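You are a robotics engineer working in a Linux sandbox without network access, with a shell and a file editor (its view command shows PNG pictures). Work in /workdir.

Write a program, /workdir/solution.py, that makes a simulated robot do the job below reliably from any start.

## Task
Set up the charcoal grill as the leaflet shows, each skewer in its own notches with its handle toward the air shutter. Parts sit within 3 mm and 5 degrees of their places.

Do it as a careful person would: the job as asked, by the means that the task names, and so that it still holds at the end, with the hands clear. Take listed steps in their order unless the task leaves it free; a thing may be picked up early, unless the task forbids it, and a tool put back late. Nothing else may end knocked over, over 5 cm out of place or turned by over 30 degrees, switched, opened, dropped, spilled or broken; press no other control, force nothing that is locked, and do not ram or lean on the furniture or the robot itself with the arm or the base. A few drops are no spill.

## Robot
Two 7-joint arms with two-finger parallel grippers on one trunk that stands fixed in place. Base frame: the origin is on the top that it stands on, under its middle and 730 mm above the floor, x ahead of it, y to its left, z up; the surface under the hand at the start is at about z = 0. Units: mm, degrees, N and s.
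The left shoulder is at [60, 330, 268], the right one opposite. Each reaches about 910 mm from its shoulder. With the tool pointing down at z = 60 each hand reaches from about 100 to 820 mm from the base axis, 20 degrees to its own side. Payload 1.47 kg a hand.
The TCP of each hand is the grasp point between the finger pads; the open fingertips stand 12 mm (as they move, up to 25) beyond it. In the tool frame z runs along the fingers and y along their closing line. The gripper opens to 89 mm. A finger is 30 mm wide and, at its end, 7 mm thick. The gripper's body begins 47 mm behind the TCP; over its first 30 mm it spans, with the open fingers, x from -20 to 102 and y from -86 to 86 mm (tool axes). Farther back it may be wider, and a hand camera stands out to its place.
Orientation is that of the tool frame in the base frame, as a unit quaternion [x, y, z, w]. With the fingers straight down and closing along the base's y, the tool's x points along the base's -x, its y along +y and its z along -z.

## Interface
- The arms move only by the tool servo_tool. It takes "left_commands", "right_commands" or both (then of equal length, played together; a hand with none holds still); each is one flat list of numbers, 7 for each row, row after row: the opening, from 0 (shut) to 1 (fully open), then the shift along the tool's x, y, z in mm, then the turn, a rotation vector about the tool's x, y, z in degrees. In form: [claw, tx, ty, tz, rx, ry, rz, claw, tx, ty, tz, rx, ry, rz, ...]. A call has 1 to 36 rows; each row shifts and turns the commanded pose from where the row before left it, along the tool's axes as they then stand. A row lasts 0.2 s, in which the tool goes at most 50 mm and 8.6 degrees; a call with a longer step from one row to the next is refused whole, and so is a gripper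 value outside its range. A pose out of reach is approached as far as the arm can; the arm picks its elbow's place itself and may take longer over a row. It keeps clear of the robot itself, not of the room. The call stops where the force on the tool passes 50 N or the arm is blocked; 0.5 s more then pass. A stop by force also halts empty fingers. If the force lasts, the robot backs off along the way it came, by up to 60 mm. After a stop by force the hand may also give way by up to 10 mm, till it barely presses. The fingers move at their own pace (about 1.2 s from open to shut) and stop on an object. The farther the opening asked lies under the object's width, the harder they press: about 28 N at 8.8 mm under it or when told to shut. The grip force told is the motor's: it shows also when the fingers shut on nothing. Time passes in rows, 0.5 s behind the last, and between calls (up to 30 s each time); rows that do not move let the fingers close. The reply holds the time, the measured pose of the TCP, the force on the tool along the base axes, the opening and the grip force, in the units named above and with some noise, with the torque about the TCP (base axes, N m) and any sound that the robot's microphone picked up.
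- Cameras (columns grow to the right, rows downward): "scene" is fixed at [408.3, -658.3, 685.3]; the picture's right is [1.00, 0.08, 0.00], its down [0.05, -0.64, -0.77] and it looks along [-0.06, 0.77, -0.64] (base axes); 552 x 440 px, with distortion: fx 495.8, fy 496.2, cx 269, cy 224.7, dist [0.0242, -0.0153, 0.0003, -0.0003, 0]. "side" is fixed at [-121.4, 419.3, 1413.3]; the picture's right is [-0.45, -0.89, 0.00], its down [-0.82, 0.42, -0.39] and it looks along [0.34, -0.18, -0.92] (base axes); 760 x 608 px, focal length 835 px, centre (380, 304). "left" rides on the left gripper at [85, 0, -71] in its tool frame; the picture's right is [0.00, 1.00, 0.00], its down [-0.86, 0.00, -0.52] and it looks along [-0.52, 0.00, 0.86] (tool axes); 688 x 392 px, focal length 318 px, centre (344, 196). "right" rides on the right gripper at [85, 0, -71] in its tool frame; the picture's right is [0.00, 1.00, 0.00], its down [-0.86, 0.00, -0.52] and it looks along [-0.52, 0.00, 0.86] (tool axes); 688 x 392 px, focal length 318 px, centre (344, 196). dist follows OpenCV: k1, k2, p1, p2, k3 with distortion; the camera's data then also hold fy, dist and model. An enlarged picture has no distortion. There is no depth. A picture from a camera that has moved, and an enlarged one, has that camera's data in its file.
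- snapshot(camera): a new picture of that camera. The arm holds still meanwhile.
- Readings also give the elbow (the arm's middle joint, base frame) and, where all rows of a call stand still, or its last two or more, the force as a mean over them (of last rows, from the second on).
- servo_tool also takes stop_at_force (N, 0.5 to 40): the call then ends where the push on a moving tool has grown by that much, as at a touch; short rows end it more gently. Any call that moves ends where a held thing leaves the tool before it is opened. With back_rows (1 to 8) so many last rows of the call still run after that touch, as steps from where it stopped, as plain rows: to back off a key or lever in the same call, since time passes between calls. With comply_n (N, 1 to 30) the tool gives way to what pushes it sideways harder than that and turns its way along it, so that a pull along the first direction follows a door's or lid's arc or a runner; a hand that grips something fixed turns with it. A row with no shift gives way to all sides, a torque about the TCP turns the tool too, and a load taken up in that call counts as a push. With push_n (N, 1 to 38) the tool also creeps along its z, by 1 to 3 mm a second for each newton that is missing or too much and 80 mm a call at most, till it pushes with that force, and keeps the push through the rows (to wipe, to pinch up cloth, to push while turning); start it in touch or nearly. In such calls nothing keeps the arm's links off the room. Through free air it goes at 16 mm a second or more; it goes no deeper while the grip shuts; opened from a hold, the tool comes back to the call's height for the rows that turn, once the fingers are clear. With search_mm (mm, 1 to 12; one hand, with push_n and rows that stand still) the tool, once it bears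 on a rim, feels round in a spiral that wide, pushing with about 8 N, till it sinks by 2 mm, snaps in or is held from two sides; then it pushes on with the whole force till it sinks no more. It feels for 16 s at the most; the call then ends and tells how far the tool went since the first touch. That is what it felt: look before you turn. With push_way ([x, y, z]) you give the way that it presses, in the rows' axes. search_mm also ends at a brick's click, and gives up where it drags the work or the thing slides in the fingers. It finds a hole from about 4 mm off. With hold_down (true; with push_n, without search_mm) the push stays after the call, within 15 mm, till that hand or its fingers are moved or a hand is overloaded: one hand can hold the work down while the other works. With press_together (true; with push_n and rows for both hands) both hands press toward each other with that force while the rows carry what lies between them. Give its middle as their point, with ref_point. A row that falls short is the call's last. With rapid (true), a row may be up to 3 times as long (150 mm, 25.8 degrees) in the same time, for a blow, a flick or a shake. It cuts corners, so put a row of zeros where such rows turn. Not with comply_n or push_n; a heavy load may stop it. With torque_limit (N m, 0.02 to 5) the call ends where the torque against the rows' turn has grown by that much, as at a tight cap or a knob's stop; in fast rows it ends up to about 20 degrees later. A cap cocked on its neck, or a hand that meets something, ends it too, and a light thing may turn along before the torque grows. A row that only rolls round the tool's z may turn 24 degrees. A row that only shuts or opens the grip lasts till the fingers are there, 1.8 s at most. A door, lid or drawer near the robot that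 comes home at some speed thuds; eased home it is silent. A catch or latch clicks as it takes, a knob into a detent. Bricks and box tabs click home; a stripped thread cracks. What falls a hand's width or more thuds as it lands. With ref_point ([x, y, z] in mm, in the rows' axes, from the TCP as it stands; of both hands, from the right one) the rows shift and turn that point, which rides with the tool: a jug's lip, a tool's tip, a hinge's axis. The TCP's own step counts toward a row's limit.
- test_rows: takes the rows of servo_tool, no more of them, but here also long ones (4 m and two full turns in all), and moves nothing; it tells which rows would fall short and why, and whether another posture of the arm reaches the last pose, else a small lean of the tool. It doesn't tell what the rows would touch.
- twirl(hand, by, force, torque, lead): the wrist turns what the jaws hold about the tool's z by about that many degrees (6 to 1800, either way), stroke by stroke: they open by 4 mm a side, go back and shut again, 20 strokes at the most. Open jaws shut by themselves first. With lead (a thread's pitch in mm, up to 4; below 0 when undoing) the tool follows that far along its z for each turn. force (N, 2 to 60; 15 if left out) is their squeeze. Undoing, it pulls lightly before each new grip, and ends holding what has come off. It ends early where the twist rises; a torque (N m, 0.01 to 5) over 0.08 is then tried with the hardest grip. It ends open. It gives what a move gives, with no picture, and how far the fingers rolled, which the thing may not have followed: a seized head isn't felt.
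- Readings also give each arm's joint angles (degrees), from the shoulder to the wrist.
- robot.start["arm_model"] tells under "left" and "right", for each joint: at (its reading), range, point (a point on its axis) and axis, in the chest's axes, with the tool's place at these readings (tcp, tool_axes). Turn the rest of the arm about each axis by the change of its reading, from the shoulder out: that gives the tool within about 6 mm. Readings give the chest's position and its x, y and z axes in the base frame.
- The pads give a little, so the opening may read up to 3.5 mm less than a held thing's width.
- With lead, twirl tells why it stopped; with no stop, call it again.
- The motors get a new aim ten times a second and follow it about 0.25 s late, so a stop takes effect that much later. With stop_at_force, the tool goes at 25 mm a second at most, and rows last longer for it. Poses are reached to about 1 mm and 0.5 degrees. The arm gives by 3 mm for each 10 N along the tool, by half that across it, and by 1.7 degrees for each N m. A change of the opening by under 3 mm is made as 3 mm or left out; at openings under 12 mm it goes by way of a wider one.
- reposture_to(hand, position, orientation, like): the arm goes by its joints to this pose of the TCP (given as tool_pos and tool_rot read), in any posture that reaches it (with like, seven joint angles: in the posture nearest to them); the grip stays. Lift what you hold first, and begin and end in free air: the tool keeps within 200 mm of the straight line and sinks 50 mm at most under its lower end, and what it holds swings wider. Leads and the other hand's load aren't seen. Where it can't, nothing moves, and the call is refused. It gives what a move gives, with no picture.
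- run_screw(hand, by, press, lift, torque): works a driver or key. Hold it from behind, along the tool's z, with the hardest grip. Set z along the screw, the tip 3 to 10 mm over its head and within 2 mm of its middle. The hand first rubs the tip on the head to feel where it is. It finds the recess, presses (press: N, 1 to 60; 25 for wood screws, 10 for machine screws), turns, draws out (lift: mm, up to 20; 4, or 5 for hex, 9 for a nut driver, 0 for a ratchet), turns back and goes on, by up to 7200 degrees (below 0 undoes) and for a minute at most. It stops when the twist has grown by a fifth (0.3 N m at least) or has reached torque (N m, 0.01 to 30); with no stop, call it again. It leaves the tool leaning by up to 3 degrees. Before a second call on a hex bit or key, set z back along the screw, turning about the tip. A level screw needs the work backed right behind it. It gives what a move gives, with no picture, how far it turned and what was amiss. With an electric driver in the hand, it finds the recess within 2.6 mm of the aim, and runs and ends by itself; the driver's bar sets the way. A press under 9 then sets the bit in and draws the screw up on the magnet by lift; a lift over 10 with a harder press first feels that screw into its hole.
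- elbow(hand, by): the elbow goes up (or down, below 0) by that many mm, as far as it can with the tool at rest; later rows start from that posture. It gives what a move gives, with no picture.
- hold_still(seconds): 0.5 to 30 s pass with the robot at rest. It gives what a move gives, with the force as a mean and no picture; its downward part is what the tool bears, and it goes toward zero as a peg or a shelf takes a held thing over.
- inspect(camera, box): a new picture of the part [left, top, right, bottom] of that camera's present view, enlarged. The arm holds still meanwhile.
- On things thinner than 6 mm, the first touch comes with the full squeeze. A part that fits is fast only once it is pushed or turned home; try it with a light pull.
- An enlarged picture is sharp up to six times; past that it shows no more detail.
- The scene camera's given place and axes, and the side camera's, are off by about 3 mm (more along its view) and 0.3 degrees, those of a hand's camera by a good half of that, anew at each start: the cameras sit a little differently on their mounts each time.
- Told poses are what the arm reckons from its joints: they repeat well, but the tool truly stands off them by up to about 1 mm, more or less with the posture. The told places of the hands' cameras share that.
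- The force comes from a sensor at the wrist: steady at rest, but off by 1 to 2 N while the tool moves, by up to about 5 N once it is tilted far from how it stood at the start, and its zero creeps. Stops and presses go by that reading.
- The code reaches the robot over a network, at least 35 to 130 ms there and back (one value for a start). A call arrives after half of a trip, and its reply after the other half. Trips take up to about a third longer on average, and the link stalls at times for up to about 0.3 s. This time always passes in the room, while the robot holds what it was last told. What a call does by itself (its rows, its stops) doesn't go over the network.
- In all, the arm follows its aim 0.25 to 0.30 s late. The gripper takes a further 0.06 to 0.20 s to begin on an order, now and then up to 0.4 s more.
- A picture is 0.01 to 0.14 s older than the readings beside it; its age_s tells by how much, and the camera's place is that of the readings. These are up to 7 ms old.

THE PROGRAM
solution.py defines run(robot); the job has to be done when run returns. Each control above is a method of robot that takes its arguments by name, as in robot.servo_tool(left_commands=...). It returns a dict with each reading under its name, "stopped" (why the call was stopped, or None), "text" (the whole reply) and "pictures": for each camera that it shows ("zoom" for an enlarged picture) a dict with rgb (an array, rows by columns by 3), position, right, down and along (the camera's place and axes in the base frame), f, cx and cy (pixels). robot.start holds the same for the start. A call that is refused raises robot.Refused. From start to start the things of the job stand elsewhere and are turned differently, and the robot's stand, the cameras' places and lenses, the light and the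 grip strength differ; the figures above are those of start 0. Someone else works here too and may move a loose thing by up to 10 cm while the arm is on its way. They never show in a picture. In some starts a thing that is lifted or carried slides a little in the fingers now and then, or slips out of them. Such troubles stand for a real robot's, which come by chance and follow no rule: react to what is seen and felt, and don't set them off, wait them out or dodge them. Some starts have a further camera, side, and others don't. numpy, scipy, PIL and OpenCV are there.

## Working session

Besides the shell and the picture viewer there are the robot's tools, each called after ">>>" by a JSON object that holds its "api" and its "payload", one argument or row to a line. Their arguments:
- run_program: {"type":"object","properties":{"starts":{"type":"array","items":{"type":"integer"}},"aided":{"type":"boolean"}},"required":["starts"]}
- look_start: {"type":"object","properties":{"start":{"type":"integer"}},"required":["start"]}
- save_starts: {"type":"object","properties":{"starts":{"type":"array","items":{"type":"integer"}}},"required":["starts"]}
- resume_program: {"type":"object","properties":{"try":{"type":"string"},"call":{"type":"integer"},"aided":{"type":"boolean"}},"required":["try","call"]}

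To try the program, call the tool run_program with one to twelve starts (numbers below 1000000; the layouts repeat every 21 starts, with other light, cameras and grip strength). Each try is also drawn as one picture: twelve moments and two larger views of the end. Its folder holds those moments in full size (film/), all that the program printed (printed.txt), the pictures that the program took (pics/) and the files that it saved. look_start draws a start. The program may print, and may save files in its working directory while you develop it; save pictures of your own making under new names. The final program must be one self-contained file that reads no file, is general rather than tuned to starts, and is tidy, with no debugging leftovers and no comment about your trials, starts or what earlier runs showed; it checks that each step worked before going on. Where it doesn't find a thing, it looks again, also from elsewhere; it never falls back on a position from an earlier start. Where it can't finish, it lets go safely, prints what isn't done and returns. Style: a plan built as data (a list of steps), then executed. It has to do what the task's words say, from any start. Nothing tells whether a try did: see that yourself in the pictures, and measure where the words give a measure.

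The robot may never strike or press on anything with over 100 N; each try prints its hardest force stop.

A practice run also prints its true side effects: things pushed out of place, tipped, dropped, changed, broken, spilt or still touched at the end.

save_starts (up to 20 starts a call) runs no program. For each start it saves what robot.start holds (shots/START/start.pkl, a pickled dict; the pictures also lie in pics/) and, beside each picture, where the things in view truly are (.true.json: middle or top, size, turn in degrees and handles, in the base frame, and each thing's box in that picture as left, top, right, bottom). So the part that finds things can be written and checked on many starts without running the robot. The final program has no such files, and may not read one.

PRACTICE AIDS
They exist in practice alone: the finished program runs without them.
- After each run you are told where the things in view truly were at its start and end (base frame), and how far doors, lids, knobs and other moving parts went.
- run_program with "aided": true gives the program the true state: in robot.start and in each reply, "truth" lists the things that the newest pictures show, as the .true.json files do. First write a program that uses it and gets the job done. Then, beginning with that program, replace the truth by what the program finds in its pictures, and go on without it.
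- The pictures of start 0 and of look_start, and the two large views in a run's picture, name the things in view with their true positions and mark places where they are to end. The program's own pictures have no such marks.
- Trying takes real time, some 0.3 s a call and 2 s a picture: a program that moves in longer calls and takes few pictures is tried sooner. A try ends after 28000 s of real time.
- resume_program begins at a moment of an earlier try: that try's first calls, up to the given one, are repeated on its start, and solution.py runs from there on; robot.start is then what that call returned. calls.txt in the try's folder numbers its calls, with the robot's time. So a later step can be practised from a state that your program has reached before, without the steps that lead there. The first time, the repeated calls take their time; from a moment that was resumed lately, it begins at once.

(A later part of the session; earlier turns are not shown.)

View /workdir/v/a.png

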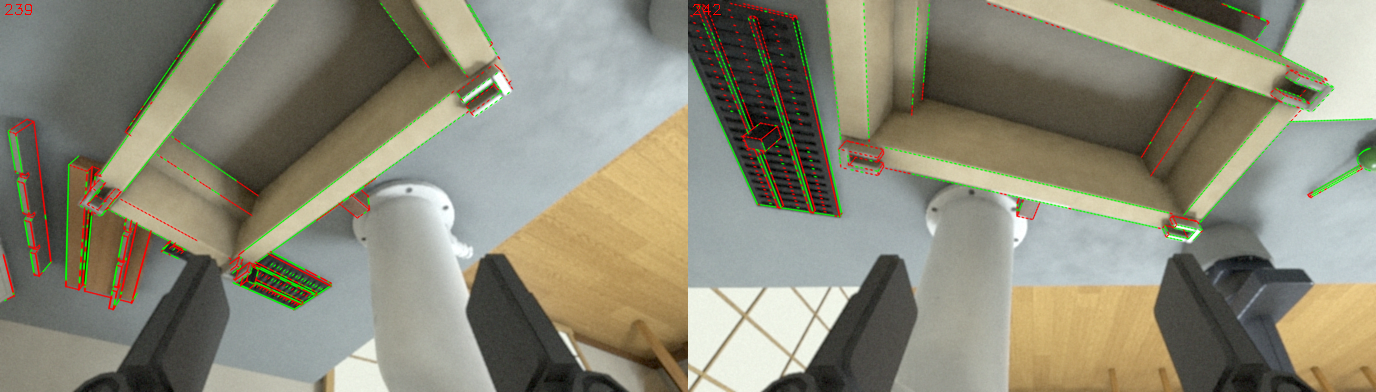

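```bash
cd /workdir; ls; wc -l src/*; cat src/h_job.py
```

```text
dev
pics
runs
shots
solution.py
src
start0
v
   122 src/a_geometry.py
   117 src/b_shapes.py
   121 src/c_arm.py
   231 src/c_things.py
   298 src/d_search.py
   213 src/d_vision.py
   246 src/f_body.py
   197 src/g_scene.py
   553 src/h_job.py
  2098 total


# ---------------------------------------------------------------- the job

@dataclass(eq=False)
class Step:
    name: str
    kind: Kind
    place: np.ndarray       # in the grill's frame
    entry: float            # how high above its place the part first comes near the grill
    drop: float = 0.0       # how far it slides down its guides by itself
    snug: bool = False      # it goes into a slot, which may have to be felt for
    aside: float = 0.0      # how far in front of its place it comes down, to pass the top of the wall
    lead: float = 0.0       # how far its foot leans toward that wall, which then guides it into the slot

    def admits(self, place, T):
        """Whether the part at T counts as in its place; one in a slot does anywhere within the slot's play."""
        error, points = offset(place, T), self.kind.shape.points
        if self.snug:
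            return norm(apply(T, points) - apply(place, points), axis=1).max() < 6
        return norm(error[:3]) < 2.4 and norm(error[3:]) < 4


SCENE = [('grill', GRILL, None), ('leaflet', LEAFLET, None), ('rail holder', HOLDER, None), ('shutter stand', STAND, None),
         ('plate', PLATE, None), ('grate', GRATE, None), ('pepper skewer', PEPPER, PLATE), ('chicken skewer', CHICKEN, PLATE),
         ('meatball skewer', MEATBALL, PLATE), ('rail', RAIL, HOLDER), ('rail', RAIL, HOLDER),
         ('charcoal stick', CHARCOAL, PLATE), ('charcoal stick', CHARCOAL, PLATE), ('air shutter', SHUTTER, PLATE)]

PLAN = [
    Step('air shutter into its guides', SHUTTER, pose((0, -70, 14)), entry=48, drop=29, snug=True, aside=7, lead=2),
    Step('grate onto the ledges', GRATE, pose((0, 0, 66)), entry=46.2, snug=True),
    Step('first charcoal stick onto the grate', CHARCOAL, pose((-61.2, 0, 85), z=90), entry=6),
    Step('second charcoal stick onto the grate', CHARCOAL, pose((61.2, 0, 85), z=90), entry=6),
    Step('back rail into its brackets', RAIL, pose((0, 58.5, 112.2)), entry=10.4, snug=True),
    Step('front rail into its brackets', RAIL, pose((0, -58.5, 112.2)), entry=10.4, snug=True),
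    Step('chicken skewer into the left notches', CHICKEN, pose((-65, 0, 130)), entry=8),
    Step('pepper skewer into the middle notches', PEPPER, pose((0, 0, 130)), entry=8),
    Step('meatball skewer into the right notches', MEATBALL, pose((65, 0, 130)), entry=8),
]
CARRY = 160         # the height at which a part's lowest point travels
TRIES = 12          # for each step
GUARD = 8           # N; a way down through free air ends at this push


def approach(tool, by):
    """The pose so far back from a grasp, on the steepest way that keeps the thing between the fingers."""
    return pose(by * unit(Z - tool[2, 1] * tool[:3, 1])) @ tool


def from_above(T, grasps):
    """A cost that rules out the grasps which do not come from above on a thing in this pose."""
    return np.array([0 if (T @ grasp.tool)[2, 2] < -0.3 else np.inf for grasp in grasps])


def touches(thing, ways):
    """Grasps that only set the shut fingers on top of a thing, closing along each of the ways."""
    points = apply(thing.pose, surface_points(thing.kind.shape.boxes, 3))
    top = np.r_[thing.middle[:2], points[np.argsort(norm((points - thing.middle)[:, :2], axis=1))[:20], 2].max()]
    return when_lying(thing.pose, [touch for way in ways for aside in (0, 4.5, -4.5)
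                                   for touch in grasps(top + aside * way, [way], 0, abs(aside) / 3)])


def shoves(thing, way):
    """Grasps that set the shut fingers just behind a thing, to push it along a way; best with the camera in front."""
    points, across = apply(thing.pose, surface_points(thing.kind.shape.boxes, 3)), np.cross(Z, way)
    points = points[np.abs((points - thing.middle) @ across) < 8]
    rear = points[points @ way < (points @ way).min() + 5]
    tips = np.r_[(rear.mean(0) - 22 * way)[:2], max(rear[:, 2].min(), 0) + 5]
    return when_lying(thing.pose, [shove for closing, cost in ((-across, 0), (across, 2))
                                   for shove in grasps(tips, [closing], 0, cost, (0, 15, -15, 30, -30), (0,), tips[2], deep=True)])


def lift(kind, T):
    """How far a thing is raised from a pose before it travels."""
    return max(CARRY - apply(T, kind.shape.points)[:, 2].min(), 90)


class Job:
    def __init__(self, robot):
        self.body = Body(robot)
        self.eyes = Eyes(self.body)
        self.things = self.body.things
        self.parts = {}                 # the part that each step has put into the grill
        self.setbacks = Counter()       # of the hands and the grasps, in the present step

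    @property
    def grill(self):
        return self.things[0]

    def places(self, step):
        """The poses in which a step's part may be let go."""
        return [raised(self.grill.pose @ step.place @ twin, step.drop) for twin in step.kind.twins]

    # -- choosing

    def costs(self, hand, thing, poses, grasps):
        """How awkward each grasp is (inf: impossible) on the thing in each of the poses, and on the way up from them."""
        body, other = self.body, self.body.other(hand)
        tools = np.array([T @ grasp.tool for T in poses for grasp in grasps])
        holding = np.array([hand.opening if hand.load else grasp.opening for grasp in grasps] * len(poses))
        joints, costs = hand.arm.solve(tools)
        for share, openings in ((0, holding), (0.5, holding), (1, np.full(len(tools), FULL_OPENING))):
            for opening in np.unique(openings[costs < np.inf]):
                rows = np.flatnonzero((costs < np.inf) & (openings == opening))
                joints[rows], strains = hand.arm.solve(raised(tools[rows], share * lift(thing.kind, poses[0])), joints[rows])
                gaps = body.gaps(hand, joints[rows], opening, body.parking(other), [thing]).T
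                tight = np.where((gaps > [0.5, 0, 28]).all(1), ((np.maximum([6, 0, 70] - gaps, 0) / [3, 1, 15]) ** 2).sum(1), np.inf)
                costs[rows] = np.maximum(costs[rows], strains + tight)
        habits = [grasp.cost / 2 + self.setbacks[hand] + self.setbacks[grasp] for grasp in grasps]
        return costs.reshape(len(poses), len(grasps)) + habits

    def pick_costs(self, thing, T):
        """For both hands, how awkward each grasp is on the thing lying in a pose."""
        grasps = thing.kind.grasps
        return np.array([self.costs(hand, thing, [T], grasps)[0] for hand in self.body.hands]) + from_above(T, grasps)

    def put_costs(self, hand, thing, step, grasps):
        """How awkward it is to bring a thing to its place once the hand holds it by each of the grasps."""
        costs = self.costs(hand, thing, self.places(step), grasps).min(0)
        for i, grasp in enumerate(grasps):
            if grasp.successors:
                costs[i] = min(self.put_costs(self.body.other(hand), thing, step, grasp.successors).min(), ASIDE / 2)
        return costs

    def choose(self, thing, step):
        """The hand and the grasp for a thing, and spots to lay it on first if it cannot go straight to its place.

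        None if it gives no hold."""
        hands, grasps = self.body.hands, thing.kind.grasps

        def cheapest(costs):
            h, g = np.unravel_index(costs.argmin(), costs.shape)
            return hands[h], grasps[g]

        picks = self.pick_costs(thing, thing.pose)
        if picks.min() == np.inf:
            return None
        puts = np.array([self.put_costs(hand, thing, step, grasps) for hand in hands])
        if puts.min() == np.inf:
            raise Trouble(f'no hand can get at the place for the {thing.name}')
        direct = picks + puts
        note('choose', thing.name, cheapest(direct)[0].name, direct.min(0).argmin(), 0, 'cost', direct.min().round(1), 'pick', picks.min(1).round(1), 'put', puts.min(1).round(1))  #D
        if direct.min() < min(picks.min() + (puts + from_above(thing.pose, grasps)).min() + 5, ASIDE):
            return *cheapest(direct), []
        free = self.free_spots(thing, cheapest(picks)[1])
        puts += from_above(free[0], grasps)
        useful = np.unique(np.r_[np.argsort(picks.min(0))[:3], np.argsort(puts.min(0))[:3]])
        for spots in np.array_split(free, 4):
            there = np.array([self.costs(hand, thing, spots, [grasps[i] for i in useful]) for hand in hands])
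            bring, fetch = there + picks[:, None, useful], (there + puts[:, None, useful]).min((0, 2))
            both = bring + np.where(fetch < direct.min() - 4, fetch, np.inf)[:, None]
            if both.min() < 2 * (picks.min() + puts.min()) + 8:
                h, s, g = np.unravel_index(both.argmin(), both.shape)
                note('stage', hands[h].name, useful[g], spots[s][:3, 3], both.min())  #D
                return hands[h], grasps[useful[g]], [spots[s]]
        return (*cheapest(direct), []) if direct.min() < np.inf else (*cheapest(picks), free)

    def room(self, thing, poses):
        """How far a thing would be from everything but the table in each of the poses."""
        obstacles = [*solids(self.eyes.others(thing)), *self.body.walls, TRUNK, *(hand.arm.column for hand in self.body.hands)]
        return clearance(obstacles, apply(np.array(poses), thing.kind.shape.faces[:80]), enough=70.0)

    def choose_slide(self, thing):
        """The hand, the touch and the shift that best bring a thing to where it gives a hold. Pushing it is surer than drawing it."""
        ways, random = [pose(z=heading(thing.pose[:, 0]) + turn)[:3, 0] for turn in range(0, 360, 30)], self.eyes.random
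        on_top, doubt, options = touches(thing, ways), random.uniform(25, 45), []
        moves = [(length * way, on_top, doubt) for way in ways for length in (25, 50)]
        moves += [(length * way, shoves(thing, way), 0) for way in ways[::3] for length in (25, 50, 100)]
        for shift, holds, cost in moves:
            room = self.room(thing, [pose(share * shift + 2 * Z) @ thing.pose for share in np.linspace(0, 1, 8)])
            if room.min() > min(room[0], 1) - 0.5 and self.eyes.on_table(thing.middle + shift):
                cost += min(self.pick_costs(thing, pose(shift) @ thing.pose).min(), 2 * ASIDE)
                options.append((room[-1] / 5 - cost + random.uniform(0, 5), shift, holds))
        for _, shift, holds in ranked(options):
            poses = [pose(share * shift) @ thing.pose for share in (0, 0.5, 1)]
            costs = np.array([self.costs(hand, thing, poses, holds).sum(0) for hand in self.body.hands])
            if costs.min() < np.inf:
                h, g = np.unravel_index(costs.argmin(), costs.shape)
                note('push' if holds[g].deep else 'drag', shift, self.body.hands[h].name, g, costs.min(), len(options))  #D
                return self.body.hands[h], holds[g], shift
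        raise Trouble(f'no hand can get at the {thing.name}')

    def free_spots(self, thing, grasp):
        """Poses in which the thing could be let go on the table, those with the most room about them first.

        If the grasp suits none of its sides, it is set down as it hangs."""
        eyes, side = self.eyes, min(thing.kind.sides, key=lambda side: (side @ grasp.tool)[2, 2])
        if (side @ grasp.tool)[2, 2] > -0.75:
            side = thing.kind.grounded(DOWN @ inv(grasp.tool))
        grid = [(x, y, 0) for x in range(180, 620, 40) for y in np.arange(eyes.low[1] + 130, eyes.high[1] - 130, 40)]
        spots = np.array([pose(at, z=yaw) @ side for at in grid for yaw in range(0, 360, 30)])
        room = self.room(thing, spots)
        merit = room - np.abs(spots[:, 1, 3]) / 8 - np.abs(spots[:, 0, 3] - 400) / 8 + np.random.default_rng(0).uniform(0, 30, len(room))
        return spots[room > 20][np.argsort(-merit[room > 20])][:240]

    def easiest(self, hand, poses):
        """Which of the poses the hand can best bring its load to."""
        costs = self.costs(hand, hand.load, poses, [hand.grasp])[:, 0] + [norm(offset(hand.load.pose, T)) / 180 for T in poses]
        if costs.min() == np.inf:
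            raise Trouble(f'the {hand.name} hand cannot bring the {hand.load.name} there')
        return poses[costs.argmin()]

    # -- handling

    def hover(self, hand, tool, height):
        """Travels to a height above a pose of the tool, in the posture that leads straight down to it."""
        above = raised(tool, height)
        self.body.park(self.body.other(hand))
        self.body.travel(hand, above, hand.arm.solve(above, hand.arm.solve(tool)[0])[0][0])

    def close_in(self, hand, thing, grasp):
        """Brings the fingers to just above a grasp, measuring the thing on the way. Returns the tool's pose for that grasp."""
        body, eyes, planned = self.body, self.eyes, thing.pose
        self.hover(hand, thing.pose @ grasp.tool, lift(thing.kind, thing.pose))
        eyes.review([eyes.picture(hand)])
        note('from above', offset(planned, thing.pose))  #D
        if norm(offset(planned, thing.pose)[:3]) > 6 or self.costs(hand, thing, [thing.pose], [grasp])[0, 0] == np.inf:
            raise Trouble(f'the {thing.name} or something beside it has been moved')
        body.set_fingers(hand, grasp.opening)
        body.move(hand, approach(thing.pose @ grasp.tool, 45), 5, stop_at_force=GUARD)
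        T, sureness, _ = eyes.check(thing, [eyes.picture(hand)], 1.5)
        note('before grasp', offset(thing.pose, T), sureness)  #D
        if sureness > FAINT and norm(T[:3, 3] - thing.pose[:3, 3]) < 6:
            thing.pose = T
        elif grasp.width:
            raise Trouble(f'the {thing.name} has been moved')
        body.adjust(hand, approach(thing.pose @ grasp.tool, 40))
        return thing.pose @ grasp.tool

    def descend(self, hand, thing, grasp):
        """Brings the fingers round a thing, or beside it."""
        tool = self.close_in(hand, thing, grasp)
        if self.body.follow(hand, [tool], 4, stop_at_force=5):
            if hand.tool[2, 3] > tool[2, 3] + 3:
                raise Trouble(f'the fingers met something beside the {thing.name}')
        elif grasp.deep:
            self.body.follow(hand, [raised(tool, -7)], 1.2, stop_at_force=2.5)
        note('at grasp', offset(tool, hand.tool), hand.force)  #D

    def pick(self, hand, thing, grasp):
        self.descend(hand, thing, grasp)
        self.take(hand, thing, grasp)
        self.body.move(hand, raised(hand.tool, 45), 5 if grasp.soft else 8)
        self.see_load(hand, self.eyes.picture(hand))
        self.rise(hand)

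    def slide(self, thing):
        """Shifts a thing a little way with the shut fingers: from behind, or pressed lightly on top of it."""
        hand, touch, shift = self.choose_slide(thing)
        body, thing.fallen = self.body, True
        if touch.deep:
            self.descend(hand, thing, touch)
< truncated lines 272-292 >
...    return
        raise Trouble(f'the fingers missed the {thing.name}')

    def see_load(self, hand, picture):
        """Measures how the thing sits in the fingers; they let it shift only in the plane of their pads."""
        thing, pads = hand.load, hand.tool @ pose((fingertip(hand.grasp.width) - 8) * Z)
        expected = hand.tool @ hand.taken

        def fitted(x, z, shift, turn):
            T = pads @ pose((x, 0, z)) @ inv(pads) @ expected
            return measure(thing.kind.shape, T, [picture], (shift, 0.3, shift, 0.3, turn, 0.3), self.eyes.others(thing), pads)

        T, sureness, _ = fitted(0, 0, 1.5, thing.kind.play)
        rival = max(fitted(x, z, 5, 7.5)[1] for x in (0, 13, -13) for z in (0, 13))
        note('in hand', offset(inv(hand.taken), inv(T) @ hand.tool)[[0, 2, 4]], offset(hand.grasp.tool, inv(hand.taken))[[0, 2, 4]], sureness, rival, hand.force)  #D
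        if rival > 1.6 * sureness + 0.03 or sureness < FAINT / 2:
            raise Trouble(f'the {thing.name} has slid in the fingers')
        if norm(offset(expected, T)[:3]) < 2.5:
            T = expected @ nudge(offset(expected, T) / 2)
        else:
            hand.taken = inv(hand.tool) @ T
        thing.pose, hand.grip = T, inv(hand.tool) @ T

    def hand_over(self, giver, step):
        """Passes the load to the other hand, in the air before the trunk. Returns that hand."""
        body, thing, taker, grasps = self.body, giver.load, self.body.other(giver), giver.grasp.successors
        mine, theirs = giver.grasp.tool[:3], grasps[0].tool[:3]
        across, up = unit(mine[:, 2] - theirs[:, 2]) * taker.side, unit(-mine[:, 2] - theirs[:, 2])
        between = inv(frame((mine[:, 3] + theirs[:, 3]) / 2, np.cross(across, up), across, up))
        spots = [pose((x, y, 300), x=roll, z=yaw) @ between for x in (320, 420) for y in (-60, 0, 60) for roll in (-20, 0, 20) for yaw in (-25, 0, 25)]
        costs = self.costs(giver, thing, spots, [giver.grasp]) + self.costs(taker, thing, spots, grasps)
        costs += np.minimum(self.put_costs(taker, thing, step, grasps), ASIDE)
        s, g = np.unravel_index(costs.argmin(), costs.shape)
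        note('meeting', spots[s][:3, 3], heading(spots[s][:, 0]), g, costs.min())  #D
        body.travel(giver, spots[s] @ inv(giver.grip))
        body.travel(taker, thing.pose @ grasps[g].tool @ pose(-85 * Z))
        try:
            body.set_fingers(taker, grasps[g].opening + 8)
            for back in (40, 0):
                T, sureness, _ = measure(thing.kind.shape, thing.pose, [self.eyes.picture(taker)], (3, 2, 1.5, 1, 2, 1), (), thing.pose)
                note('to take', offset(thing.pose, T), sureness)  #D
                if sureness < FAINT:
                    raise Trouble(f'the {thing.name} has slid in the fingers')
                giver.grip = inv(giver.tool) @ T
                body.move(taker, T @ grasps[g].tool @ pose(-back * Z), 4, stop_at_force=5)
            self.take(taker, thing, grasps[g])
        finally:
            leaver = giver if taker.load else taker
            leaver.load = None
            body.set_fingers(leaver, min(leaver.opening + 20, FULL_OPENING))
            body.follow(leaver, [leaver.tool @ pose(-90 * Z)], 10)
            body.set_fingers(leaver, FULL_OPENING)
        return taker

    def lower(self, hand, goal, step):
        """Lowers the load gently from just above its entry to the goal. Tells whether it got there."""
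        body, entry = self.body, step.entry - step.drop + 3
        tool = goal @ inv(hand.grip)
        body.move(hand, raised(tool, entry), 5, stop_at_force=GUARD)
        body.adjust(hand, raised(tool, entry))
        note('entry', offset(raised(goal, entry), hand.load.pose), hand.force, hand.moment)  #D
        if step.lead:
            return self.into_guides(hand, goal @ pose(step.lead * Y, x=math.degrees(step.lead / hand.grasp.tool[2, 3])), entry)
        for feeling in (False, False, True, True) if step.snug else (False, False):
            if feeling:
                body.feel_down(hand)
            else:
                body.follow(hand, [raised(tool, -1.5)], 1.2, stop_at_force=4)
            error = offset(goal, hand.load.pose)
            note('felt' if feeling else 'lowered', error, hand.force, hand.moment)  #D
            if error[2] < (2.5 if step.snug else 4):
                return norm(error[:2]) < 6 and abs(error[5]) < 2.3
        return False

    def into_guides(self, hand, goal, entry):
        """Leans the load's foot on the wall and draws it along the tops of the guides until it sinks to the goal.

        Tells whether it is then held from the side, as it is only between the guides."""
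        body, tool, across = self.body, goal @ inv(hand.grip), goal[:3, 0]
        body.follow(hand, [raised(tool, entry)], 1.2, stop_at_force=4)
        note('leant', offset(raised(goal, entry), hand.load.pose), hand.force, hand.moment)  #D
        for aside in (0, 0.8, 1.6, 0.8, -0.8, -1.6, -2.4, -1.2, 1.2, 2.4):
            if aside:
                body.press(hand, raised(pose(aside * across) @ tool, hand.tool[2, 3] - tool[2, 3]), 0.4)
                note('drawn', offset(goal, hand.load.pose), hand.force, hand.moment)  #D
            body.follow(hand, [raised(hand.tool if aside else tool, -1.5 - (hand.tool[2, 3] - tool[2, 3]) * bool(aside))], 1.2, stop_at_force=4)
            note('lowered', offset(goal, hand.load.pose), hand.force, hand.moment)  #D
            if hand.tool[2, 3] < tool[2, 3] + 2.5:
                rest = hand.tool
                held = body.follow(hand, [pose(4 * across) @ rest], 0.4, stop_at_force=3)
                note('tried', held, offset(goal, hand.load.pose), hand.force, hand.moment)  #D
                body.follow(hand, [rest])
                return bool(held)
        return False

    def rise(self, hand):
        """Lifts the load straight up to where it can travel."""
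        self.body.move(hand, raised(hand.tool, max(CARRY - apply(hand.load.pose, hand.load.kind.shape.points)[:, 2].min(), 0)), 10)

    def withdraw(self, hand):
        """Lets go and takes the hand straight up into free air."""
        hand.load = None
        if hand.opening > 1:
            self.body.set_fingers(hand, min(max(hand.opening + 12, hand.asked), FULL_OPENING))
        self.body.follow(hand, [raised(hand.tool, max(CARRY + 25 - hand.tool[2, 3], 45))], 10)
        self.body.set_fingers(hand, FULL_OPENING)

    def over_grill(self, hand, step, wary):
        """Brings the load over its place, measuring the grip and the grill. Returns the place; if wary, only if the grill shows there."""
        place, pictures = inv(self.grill.pose) @ self.easiest(hand, self.places(step)), []

        def tool():
            return self.grill.pose @ pose(-step.aside * Y) @ place @ inv(hand.grip)

        self.hover(hand, tool(), lift(step.kind, place))
        for height in (None, step.entry - step.drop + 8):
            if height:
                self.body.move(hand, raised(tool(), height), 5, stop_at_force=GUARD)
            pictures.append(self.eyes.picture(hand))
            self.see_load(hand, pictures[-1])
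            T, sureness, _ = self.eyes.check(self.grill, pictures, 1.5)
            note('grill', offset(self.grill.pose, T), sureness)  #D
            if sureness > FAINT:
                self.eyes.shift(self.grill, T)
            elif wary:
                return None
        return self.grill.pose @ place

    def insert(self, hand, step):
        thing = hand.load
        for first in (True, False):
            goal = self.over_grill(hand, step, wary=first)
            if goal is not None and self.lower(hand, goal, step):
                thing.pose, thing.seated, self.parts[step] = raised(goal, -step.drop), True, thing
                return self.withdraw(hand)
            self.rise(hand)
            if first:
                self.eyes.locate(self.grill)
        raise Trouble(f'the {thing.name} does not go in')

    def lay_down(self, hand, spot):
        self.hover(hand, spot @ inv(hand.grip), lift(hand.load.kind, spot))
        self.eyes.review([self.eyes.picture(hand)])
        if clearance(solids(self.eyes.others(hand.load)), apply(spot, hand.load.kind.shape.points)[None])[0] < 8:
            raise Trouble(f'the spot for the {hand.load.name} is no longer free')
        tool = spot @ inv(hand.grip)
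        if not self.body.follow(hand, [raised(tool, 25)], 5, stop_at_force=4):
            self.body.follow(hand, [raised(tool, -3)], 1.5, stop_at_force=4)
        note('laid', offset(spot, hand.load.pose))  #D
        hand.load.pose = spot
        self.withdraw(hand)

    def clear_hands(self):
        """Lays what the hands hold on a free spot, or as a last resort right below, and takes them up into free air."""
        for hand in self.body.hands:
            for skip in range(4):
                with suppress(Trouble):
                    if hand.load:
                        self.rise(hand)
                        self.lay_down(hand, self.easiest(hand, self.free_spots(hand.load, hand.grasp)[skip::4]))
            with suppress(Trouble):
                if hand.load:
                    self.body.follow(hand, [raised(hand.tool, -hand.tool[2, 3])], 4, stop_at_force=5)
            with suppress(Trouble):
                if hand.asked < FULL_OPENING or hand.tool[2, 3] < CARRY:
                    self.withdraw(hand)

    # -- carrying out the plan

    def in_place(self, step, pictures, fresh):
        """Whether the pictures show a step's part in its place or surely out of it; None if they leave that open.

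        A part that has only just been let go is out of its place also if they show the place without it."""
        thing = self.parts[step]
        shape, others = thing.kind.shape, self.eyes.others(thing)
        in_view = colour_match(shape, thing.pose, pictures, solids(others))[1] > 0.4
        T, sureness, _ = measure(shape, thing.pose, pictures, (2, 2, 2, 1, 1, 1), others)
        if sureness < FAINT and (fresh or in_view):
            sureness, T = self.eyes.sightings(replace(thing, fallen=True), pictures, 60)[0]
        note('PLACED' if fresh else '  still', step.name, offset(thing.pose, T), sureness, in_view)  #D
        if sureness > FAINT / 2 and step.admits(thing.pose, T):
            return True
        return False if sureness > SURE or fresh and in_view else None

    def verify(self, step, fresh):
        """Looks at the part of a step, and again if in doubt; out of its place, it counts as not done. Returns the pictures."""
        eyes, thing, pictures = self.eyes, self.parts[step], []
        for distance in (280, 230):
            pictures += eyes.look(eyes.nearest_hand(thing.middle), thing.middle, distance, besides=pictures)
            T, sureness, _ = eyes.check(self.grill, pictures)
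            if sureness > 1.3 * FAINT:
                eyes.shift(self.grill, T)
            else:
                eyes.locate(self.grill)
                pictures = eyes.look(eyes.nearest_hand(thing.middle), thing.middle, distance)
            pictures = eyes.aligned(pictures, self.grill)
            if verdict := self.in_place(step, pictures, fresh):
                break
        if verdict is False:
            print(f'{step.name}: the {thing.name} is not in its place')
            del self.parts[step]
            thing.seated, thing.fallen = False, True
        return pictures

    def dropped_in(self, step, thing):
        """Whether a part that was lost right over its place has come to lie in it. If so, the step counts as done."""
        eyes, place = self.eyes, self.grill.pose @ step.place
        middle = apply(place, thing.kind.shape.middle)
        if not thing.fallen or norm((middle - thing.middle)[:2]) > 25:
            return False
        pictures = eyes.aligned(eyes.look(eyes.nearest_hand(middle), middle, 280), self.grill)
        T, sureness, _ = measure(thing.kind.shape, place, pictures, (2, 2, 2, 1, 1, 1), eyes.others(thing))
        note('dropped in?', offset(place, T), sureness)  #D
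        if sureness > SURE and step.admits(place, T):
            thing.pose, thing.seated, self.parts[step] = place, True, thing
        return thing.seated

    def attempt(self, step, wary):
        """One try at a step: its part is put in its place, or else laid out so that the next try can do that.

        A wary try takes only a very plain sight for the part, short of searching the whole table."""
        loose = [thing for thing in self.things if thing.kind is step.kind and not thing.seated]
        thing = min(loose, key=lambda thing: norm(thing.middle - self.grill.middle))
        if self.dropped_in(step, thing):
            return self.review(step)
        self.eyes.locate(thing, 1.7 * SURE if wary else SURE)
        choice = self.choose(thing, step)
        if choice is None or self.setbacks[choice[1]] > 2:
            self.setbacks.clear()
            return self.slide(thing)
        hand, grasp, spots = choice
        try:
            self.pick(hand, thing, grasp)
            if len(spots):
                return self.lay_down(hand, self.easiest(hand, spots))
            self.insert(self.hand_over(hand, step) if grasp.successors else hand, step)
        except Trouble:
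            self.setbacks.update([hand, grasp])
            thing.fallen = True
            raise
        self.review(step)

    def review(self, step):
        """Makes sure of a step that has just been done, and of the earlier ones."""
        pictures = self.verify(step, fresh=True)
        for earlier in [earlier for earlier in self.parts if earlier is not step and self.in_place(earlier, pictures, False) is False]:
            self.verify(earlier, fresh=False)

    def get_bearings(self):
        """Before the first part goes in, finds all the things and measures the grill from near by."""
        if not self.things:
            self.eyes.survey(SCENE)
        if not self.parts:
            self.eyes.locate(self.grill)

    def carry_out(self, plan):
        tries, failures = Counter(), 0
        while (step := next((step for step in plan if step not in self.parts), None)) and tries[step] < TRIES:
            if not tries[step]:
                self.setbacks.clear()
            try:
                self.get_bearings()
                self.attempt(step, wary=failures % 3 == 2)
                tries[step], failures = tries[step] + 1, 0
            except Trouble as trouble:
                tries[step], failures = tries[step] + trouble.tries, failures + 1
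                print(f'{step.name}: {trouble}')
                note('TROUBLE', trouble)  #D
                self.clear_hands()


def run(robot):
    job = Job(robot)
    try:
        job.carry_out(PLAN)
    except Exception as reason:
        print(f'Giving up: {reason}')
        note(traceback.format_exc())  #D
    job.clear_hands()
    missing = [step.name for step in PLAN if step not in job.parts]
    print('Not done: ' + '; '.join(missing) if missing else 'The grill is set up.')
```

```bash
cd /workdir; cat src/f_body.py; cat src/c_arm.py
```

```text
# ---------------------------------------------------------------- moving

# The arms travel above the low air, where a thing may have been moved to, and until the leaflet is found, above the far air.
LOW_AIR = (AS_IS, np.array([box((130, 900), 900, (0, 135))]))
FAR_AIR = (AS_IS, np.array([box((480, 900), 900, (0, 280))]))
LIGHT = 0.7         # N; the least squeeze that holds anything


def surroundings(right, left, back):
    """The walls and the next table's things, for a table with its ends at these y and its far edge at this x."""
    return [(AS_IS, np.array([b])) for b in (box((back - 7, 1200), 2000, (0, 1500)), box(1000, (left + 225, 2000), (0, 1500)),
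                                             box((20, 1000), (right - 250, -2000), (0, 370)))]


class Trouble(Exception):
    """A try at a step went wrong; the step can be tried again."""
    tries = 1       # how many tries it uses up


class Lost(Trouble):
    tries = 4


class Refusal(Trouble):
    """The robot did not take a call."""


class Hand:
    """One arm with its gripper and its camera."""

    def __init__(self, name, start):
        self.name, self.side = name, 1 if name == 'left' else -1
        self.arm = Arm(start['arm_model'][name], np.array(start['chest position']))
        self.mount, self.table_colour = CAMERA, None
        self.asked = FULL_OPENING
        self.load = self.grasp = None       # the thing held, and by which grasp
        self.grip = self.taken = None       # its pose in the tool frame now, and as it was taken
        self.read(start)

    def read(self, reply):
        self.tool = frame(reply[self.name + '_tool_pos'], *Rotation.from_quat(reply[self.name + '_tool_rot']).as_matrix().T)
        self.joints = np.array(reply[self.name + '_joint angles'])
        self.opening, self.squeeze = reply[self.name + '_grip_width'], reply[self.name + '_grip_force']
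        self.force, self.moment = np.array(reply[self.name + '_ft_force']), np.array(reply[self.name + '_moment'])
        if self.load:
            self.load.pose = self.tool @ self.grip

    def pinches(self, grasp, squeeze):
        return grasp.width / 2 < self.opening < grasp.width + 3 and squeeze > LIGHT


class Body:
    """Moves the two arms clear of each other, the room and the things."""

    def __init__(self, robot):
        self.robot = robot
        self.hands = [Hand(name, robot.start) for name in ('left', 'right')]
        self.things = []
        self.walls = surroundings(-410, 490, NEAREST_WALL)
        self.keep_off = [FAR_AIR, LOW_AIR]

    def other(self, hand):
        return next(other for other in self.hands if other is not hand)

    def holder(self, thing):
        return next((hand for hand in self.hands if hand.load is thing), None)

    def send(self, control, **arguments):
        """Calls a control of the robot and takes in its readings. Returns why it was stopped, or None."""
        try:
            reply = getattr(self.robot, control)(**arguments)
        except self.robot.Refused as reason:
            raise Refusal(f'{control} was refused: {reason}') from reason
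        for hand in self.hands:
            hand.read(reply)
        trace(self, control, arguments, reply)  #D
        return reply['stopped']

    def call(self, control, **arguments):
        """As send, and makes sure that no load has been lost."""
        stopped = self.send(control, **arguments)
        for hand in self.hands:
            doubtful = hand.load and (not hand.pinches(hand.grasp, hand.squeeze) or 'left the tool' in (stopped or ''))
            if doubtful and not hand.pinches(hand.grasp, 2.6 * self.mean_squeeze(hand)):
                thing, hand.load = hand.load, None
                thing.pose, thing.fallen = pose(thing.middle * [1, 1, 0]) @ thing.kind.rests[0], True
                raise Trouble(f'the {thing.name} slipped out of the fingers')
        return stopped

    def mean_squeeze(self, hand):
        readings = []
        while len(readings) < 2 or len(readings) < 5 and max(readings) < 5:
            self.send('hold_still', seconds=0.5)
            readings.append(hand.squeeze)
        note('squeeze', readings, hand.opening)  #D
        return np.mean(readings)

    def gaps(self, hand, joints, opening, other_joints=None, ignoring=(), avoiding=()):
        """For each posture, how far the gripper with its load and the arm are from the things, and both from the other arm."""
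        other = self.other(hand)
        obstacles = [TABLE, TRUNK, other.arm.column, *self.walls, *avoiding,
                     *solids(thing for thing in self.things if thing is not hand.load and thing not in ignoring)]
        points, radii = hand_points(round(opening))
        if hand.load and hand.load not in ignoring:
            carried = apply(hand.grip, hand.load.kind.shape.points)
            points, radii = np.vstack([points, carried]), np.r_[radii, np.zeros(len(carried))]
        tools, balls, sizes = hand.arm.link_spheres(joints)
        other_tool, other_balls, _ = other.arm.link_spheres(other.joints if other_joints is None else other_joints)
        obstacles.append((other_tool[0], GRIPPER))
        points = apply(tools, points)
        return np.array([clearance(obstacles + [hand.arm.column], points, radii), clearance(obstacles, balls, sizes),
                         np.minimum(ball_gaps(points[:, ::5], 10, other_balls[0], sizes), ball_gaps(balls, sizes, other_balls[0], sizes))])

    def room(self, hand, joints):
        """For each posture on a journey, the least distance from everything."""
        return self.gaps(hand, joints, hand.opening, avoiding=self.keep_off).min(0)

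    def route(self, hand, goal):
        """The postures of the shortest free way that is found to the goal posture, or None."""
        @lru_cache(None)
        def free(a, b):
            steps = np.linspace(a, b, int(np.abs(np.subtract(b, a)).max() / 3) + 2)
            gaps = self.room(hand, steps)
            ramp = np.arange(len(steps)) * 2
            return (gaps >= np.minimum(np.minimum(gaps[0] + ramp, gaps[-1] + ramp[::-1]) - 2.5, 18)).all()

        def higher(joints):
            tool = hand.arm.forward(joints)[0][0]
            postures, strains = hand.arm.solve([raised(tool, by) for by in (70, 150, 250)], joints)
            folded = [np.r_[joints[0], lean, 0, bend, 0, 180 - lean - bend, joints[6]] for lean, bend in FOLDED]
            return [tuple(q) for q in (joints, *postures[strains < np.inf], *folded)]

        if self.gaps(hand, goal, hand.opening).min() < -3:
            return None
        if free(tuple(hand.joints), tuple(goal)):
            return [goal]
        starts, ends = higher(hand.joints), higher(goal)
        ways = [(starts[0], a, b, ends[0]) for a in starts for b in ends]
        ways += [(starts[0], tuple(np.add(a, b) / 2), ends[0]) for a, b in zip(starts[:0:-1], ends[:0:-1])]
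        ways += [(starts[0], (*a[:6], b[6]), ends[0]) for a, b in ((starts[0], ends[0]), (ends[0], starts[0]))]
        for way in sorted(ways, key=lambda way: norm(np.diff(way, axis=0) * EFFORT, axis=1).sum()):
            if all(self.room(hand, q)[0] > 18 for q in way[1:-1] if q not in (way[0], way[-1])) and all(map(free, way, way[1:])):
                return [np.array(b) for a, b in zip(way, way[1:]) if a != b]
        return None

    def travel(self, hand, goal, joints=None):
        """Takes the tool to a pose by way of free air, in the given posture or the usual one.

        If it meets something, it goes back and keeps off that spot from then on."""
        if joints is None:
            joints, strain = (values[0] for values in hand.arm.solve(goal))
            if strain == np.inf:
                raise Trouble(f'the {hand.name} arm does not reach there')
        way = self.route(hand, joints)
        if way is None:
            raise Trouble(f'the {hand.name} arm has no free way')
        stations = []
        for a, b in zip([hand.joints, *way], way):
            stations += list(np.linspace(a, b, int(np.abs((b - a) * EFFORT).max() / 60) + 2)[1:])
        for station in stations:
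            before = hand.joints
            stopped = self.swing(hand, station, goal if station is stations[-1] else None)
            if stopped:
                if 'left the tool' not in stopped:
                    self.keep_off.append((hand.tool, GRIPPER))
                    self.swing(hand, before)
                raise Trouble(f'the {hand.name} arm was stopped on its way: {stopped}')

    def swing(self, hand, joints, tool=None):
        """Takes the arm to a posture near by, and the tool to just this pose. Returns why it was stopped, or None."""
        T = hand.arm.forward(joints)[0][0] if tool is None else tool
        try:
            return self.call('reposture_to', hand=hand.name, position=T[:3, 3].tolist(), like=joints.tolist(),
                             orientation=Rotation.from_matrix(T[:3, :3]).as_quat().tolist())
        except Refusal:
            note('refused')  #D
            return self.follow(hand, [*hand.arm.forward(np.linspace(hand.joints, joints, 8)[1:-1])[0], T])

    def follow(self, hand, poses, step=20.0, **options):
        """Moves the tool along straight lines through the poses, step mm a row. Returns why it was stopped, or None."""
        rows = []
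        before = hand.tool  #D
        for A, B in zip([hand.tool, *poses], poses):
            whole = offset(A, B)
            count = max(1, math.ceil(max(norm(whole[:3]) / step, norm(whole[3:]) / 6)))
            between = [A @ nudge(whole * i / count) for i in range(count + 1)]
            rows += [[hand.asked / FULL_OPENING, *offset(a, b)] for a, b in zip(between, between[1:])]
        for first in range(0, len(rows), 36):
            stopped = self.call('servo_tool', **{hand.name + '_commands': np.ravel(rows[first:first + 36]).tolist()}, **options)
            landed(hand, before, poses[-1], stopped, options)  #D
            if stopped:
                return stopped
        return None

    def move(self, hand, goal, step=20.0, **options):
        """Moves the tool straight through what should be free air."""
        stopped = self.follow(hand, [goal], step, **options)
        if stopped:
            raise Trouble(f'the {hand.name} arm was stopped: {stopped}')
        error = offset(hand.tool, goal)
        if norm(error[:3]) > 4 or norm(error[3:]) > 3:
            raise Trouble(f'the {hand.name} arm falls short')

    def adjust(self, hand, goal):
        """Takes out what is left of the arm's own error."""
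        for _ in range(4):
            error = offset(hand.tool, goal)
            if norm(error[:3]) > 0.7 or norm(error[3:]) > 0.3:
                self.move(hand, goal)

    def press(self, hand, goal, step):
        """Moves the tool level to a goal while it presses lightly down."""
        self.follow(hand, [goal], step, push_n=3, push_way=(-hand.tool[2, :3]).tolist())

    def feel_down(self, hand):
        """Presses the load lightly down and feels round until it sinks in."""
        self.call('servo_tool', **{hand.name + '_commands': [hand.asked / FULL_OPENING, 0, 0, 0, 0, 0, 0] * 3},
                  push_n=4, search_mm=3, push_way=(-hand.tool[2, :3]).tolist())

    def set_fingers(self, hand, opening):
        hand.asked = opening
        self.call('servo_tool', **{hand.name + '_commands': [opening / FULL_OPENING, 0, 0, 0, 0, 0, 0]})

    def parking(self, hand):
        """The posture in which an arm is out of the other one's way and sight."""
        postures = np.array([(hand.arm.sense * hand.side * turn, lean, 0, bend, 0, 180 - lean - bend, hand.joints[6])
                             for turn, lean, bend in PARKED])
        room = clearance(self.walls, apply(hand.arm.forward(postures)[0], hand_points(FULL_OPENING)[0]))
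        return postures[np.argmax(np.minimum(room, 30))]

    def park(self, hand):
        joints = self.parking(hand)
        if np.abs(joints - hand.joints).max() > 10:
            self.travel(hand, hand.arm.forward(joints)[0][0], joints)

    def reach(self, hand, goals, costs):
        """Takes the tool to the one of the goals that costs least, with the way there. Tells whether it could."""
        joints, strains = hand.arm.solve(goals)
        totals = costs + strains + norm((joints - hand.joints) * EFFORT, axis=1) / 80
        for i in np.argsort(totals)[:25]:
            if totals[i] < np.inf and self.room(hand, joints[i])[0] > 18 and self.route(hand, joints[i]):
                self.travel(hand, goals[i], joints[i])
                return True
        return False


# ---------------------------------------------------------------- the robot's body

DOWN = pose(y=180)
CAMERA = frame([85, 0, -71], [0, 1, 0], [-.856, 0, -.517], [-.517, 0, .856])
FULL_OPENING = 88.8
FOLDED = ((-30, 130), (-50, 140), (-10, 110), (-40, 110))       # shoulder and elbow angles that hold the hand high
PARKED = ((105, 30, 55), (120, 25, 70), (105, 0, 85), (100, -25, 115), (50, -25, 115), (35, -30, 120))    # outward turn first
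EFFORT = np.array([1, 1.5, 1, 1.5, 0.7, 0.7, 0.4])              # how much a degree of each joint counts
TABLE = (np.eye(4), np.array([box(2000, 2000, (-200, 0))]))
GRIPPER = np.array([box((-60, 110), 88, (-150, 25))])           # all the room that a hand takes, in tool axes
TRUNK = (np.eye(4), np.array([box((-120, 55), 55, (0, 125)), box((-300, 30), 30, (0, 1200))]))


def fingertip(opening):
    """How far the fingertips stand beyond the TCP; they swing on 55 mm links."""
    return math.sqrt(55 ** 2 - (opening / 2 - 8.9) ** 2) - 30


def finger_boxes(opening):
    half, tip = opening / 2, fingertip(opening)
    return np.array(mirrored(box(15.5, (half, half + 7), (tip - 41, tip)), 'y')
                    + mirrored(box(12, (half, half + 14), (tip - 41, tip - 11)), 'y')
                    + mirrored(box(14, (max(half - 8, 3), half + 24), (-47, tip - 41)), 'y'))


def finger_shape():
    """The edges of the open fingers, in tool axes."""
    rows = []
    for side in (Y, -Y):
        for start, end, normals in (((15.5, 51.8, 2), (15.5, 51.8, 8), (X, side)), ((15.5, 46.8, 9.45), (15.5, 49.9, 9.45), (X, Z)),
                                    ((-11, 44.4, 9.85), (11, 44.4, 9.85), (-side, Z)), ((7, 59.1, -19), (7, 59.1, -3), (X, side)),
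                                    ((-14.15, 44.4, -22), (-14.15, 44.4, 6), (-side, -X))):
            rows.append(edge(start * (X + side + Z), end * (X + side + Z), normals, spacing=0.8))
    return Shape(('rubber', [box(2, 2, 2)], *rows))


@lru_cache(None)
def hand_points(opening):
    """Points over the gripper, in tool axes, with the room that each one needs."""
    elbow = 52 + 0.4 * opening
    body = mirrored(box(7, (40, elbow), (-80, -36 - 0.28 * opening)), 'y') + [
        box(27, 53, (-100, -46)), box(38, 53, (-150, -100)), box((-58, -30), 24, (-123, -84))]
    camera = apply(CAMERA, surface_points([box(15, 15, (-29, 0))], 15))
    fingers, rest = surface_points(finger_boxes(opening), 11), np.vstack([surface_points(body, 24), camera])
    return np.vstack([fingers, rest]), np.r_[np.zeros(len(fingers)), np.full(len(rest), 5.0)]


class Arm:
    """Kinematics of one arm, for many postures at once."""

    def __init__(self, model, chest):
        self.reading = np.array(model['at'])
        self.low, self.high = np.array(model['range']).T
        self.points, self.axes = np.array(model['point']) + chest, unit(model['axis'])
        self.tool = frame(np.array(model['tcp']) + chest, *model['tool_axes'])
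        self.shoulder, self.sense = self.points[0], np.sign(self.axes[0, 2])
        self.column = (pose(self.shoulder * [1, 1, 0]), np.array([box(64, 48, (0, 330)), box(48, 64, (0, 330))]))

    def forward(self, joints):
        """The tool's poses, and a point and the direction of every joint's axis."""
        turns = np.radians(np.atleast_2d(joints) - self.reading)[..., None, None]
        T = np.tile(np.eye(4), (len(turns), 1, 1))
        points, axes = [], []
        for i, (point, axis) in enumerate(zip(self.points, self.axes)):
            K, R = np.cross(np.eye(3), axis), T[:, :3, :3].copy()
            points.append(R @ point + T[:, :3, 3])
            axes.append(R @ axis)
            T[:, :3, :3] = R @ (np.eye(3) + np.sin(turns[:, i]) * K + (1 - np.cos(turns[:, i])) * (K @ K))
            T[:, :3, 3] = points[-1] - T[:, :3, :3] @ point
        return T @ self.tool, np.stack(points, 1), np.stack(axes, 1)

    def solve(self, goals, near=None):
        """Joint angles for the goals, with the elbow up, and the strain of each posture (inf: out of reach)."""
        goals = np.reshape(goals, (-1, 4, 4))
        if near is None:
            wrist = goals[:, :3, 3] - 247 * goals[:, :3, 2] - self.shoulder
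            q = np.tile([0., -20, 0, 120, 0, 80, 0], (len(goals), 1))
            q[:, 0] = self.sense * np.degrees(np.arctan2(wrist[:, 1], wrist[:, 0]))
            D = np.swapaxes(self.forward(q)[0][:, :3, :3], 1, 2) @ goals[:, :3, :3]
            q[:, 6] = self.sense * np.degrees(np.arctan2(D[:, 1, 0] - D[:, 0, 1], D[:, 0, 0] + D[:, 1, 1]))
        else:
            q = np.array(np.broadcast_to(near, (len(goals), 7)))
        for i in range(30):
            T, points, axes = self.forward(q)
            turn = Rotation.from_matrix(goals[:, :3, :3] @ np.swapaxes(T[:, :3, :3], 1, 2)).as_rotvec()
            error = np.hstack([goals[:, :3, 3] - T[:, :3, 3], 250 * turn])[..., None]
            Jt = np.radians(np.concatenate([np.cross(axes, T[:, None, :3, 3] - points), 250 * axes], 2))
            J = np.swapaxes(Jt, 1, 2)
            inverse = Jt @ inv(J @ Jt + 0.03 * np.eye(6))
            wish = (-q * [0, 0, 0.6, 0, 0, 0, 0] + 2 * (np.clip(q, self.low + 8, self.high - 8) - q) * [1, 1, 1, 1, 1, 1, 0])
            wish = wish[..., None] * (i < 25)
            step = (inverse @ (error - J @ wish) + wish)[..., 0]
            q += step / np.maximum(1, np.abs(step).max(1, keepdims=True) / 25)
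            q[:, :6] = np.clip(q[:, :6], self.low[:6], self.high[:6])
        if near is None:
            q[:, 6] = (q[:, 6] + 180) % 360 - 180
        spare = np.minimum(q - self.low, self.high - q)
        strain = ((np.maximum([30, 20, 30, 12, 30, 30, 35] - spare, 0) / [20, 12, 20, 8, 20, 20, 20]) ** 2).sum(1)
        strain += (np.maximum(50 - q[:, 3], 0) / 15) ** 2 + (np.maximum(25 - q[:, 5], 0) / 20) ** 2
        strain += (q[:, 2] / 60) ** 2 + (q[:, 4] / 90) ** 2
        reached = (norm(error[..., 0], axis=1) < 0.5) & (spare.min(1) > 1.5) & (spare[:, 6] > 10) & (q[:, 3] > 30)
        return q, np.where(reached, strain, np.inf)

    def link_spheres(self, joints):
        """The tool's poses, and balls that cover the arm from the shoulder to the gripper."""
        T, points, axes = self.forward(joints)
        shoulder, elbow, wrist = points[:, 1], points[:, 3], points[:, 5]
        forearm = axes[:, 4] * np.sign(((wrist - elbow) * axes[:, 4]).sum(1, keepdims=True))
        balls = [(shoulder + 80 * self.sense * axes[:, 1], 30), ((shoulder + elbow) / 2, 100), (elbow, 110)]
        balls += [(wrist - back * forearm, radius) for back, radius in ((0, 75), (70, 80), (140, 85), (210, 75), (280, 80))]
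        balls += [(T[:, :3, 3] - back * T[:, :3, 2], 52) for back in (170, 215, 260)]
        return T, np.stack([b[0] for b in balls], 1), np.array([b[1] for b in balls], float)


def view(eye, target, toward):
    """The tool's pose that looks from eye at target, with the fingers on the side of the heading toward."""
    along = unit(np.subtract(target, eye))
    right = unit(np.cross(pose(z=toward)[:3, 0], along))
    return frame(eye, right, np.cross(along, right), along) @ inv(CAMERA)
```

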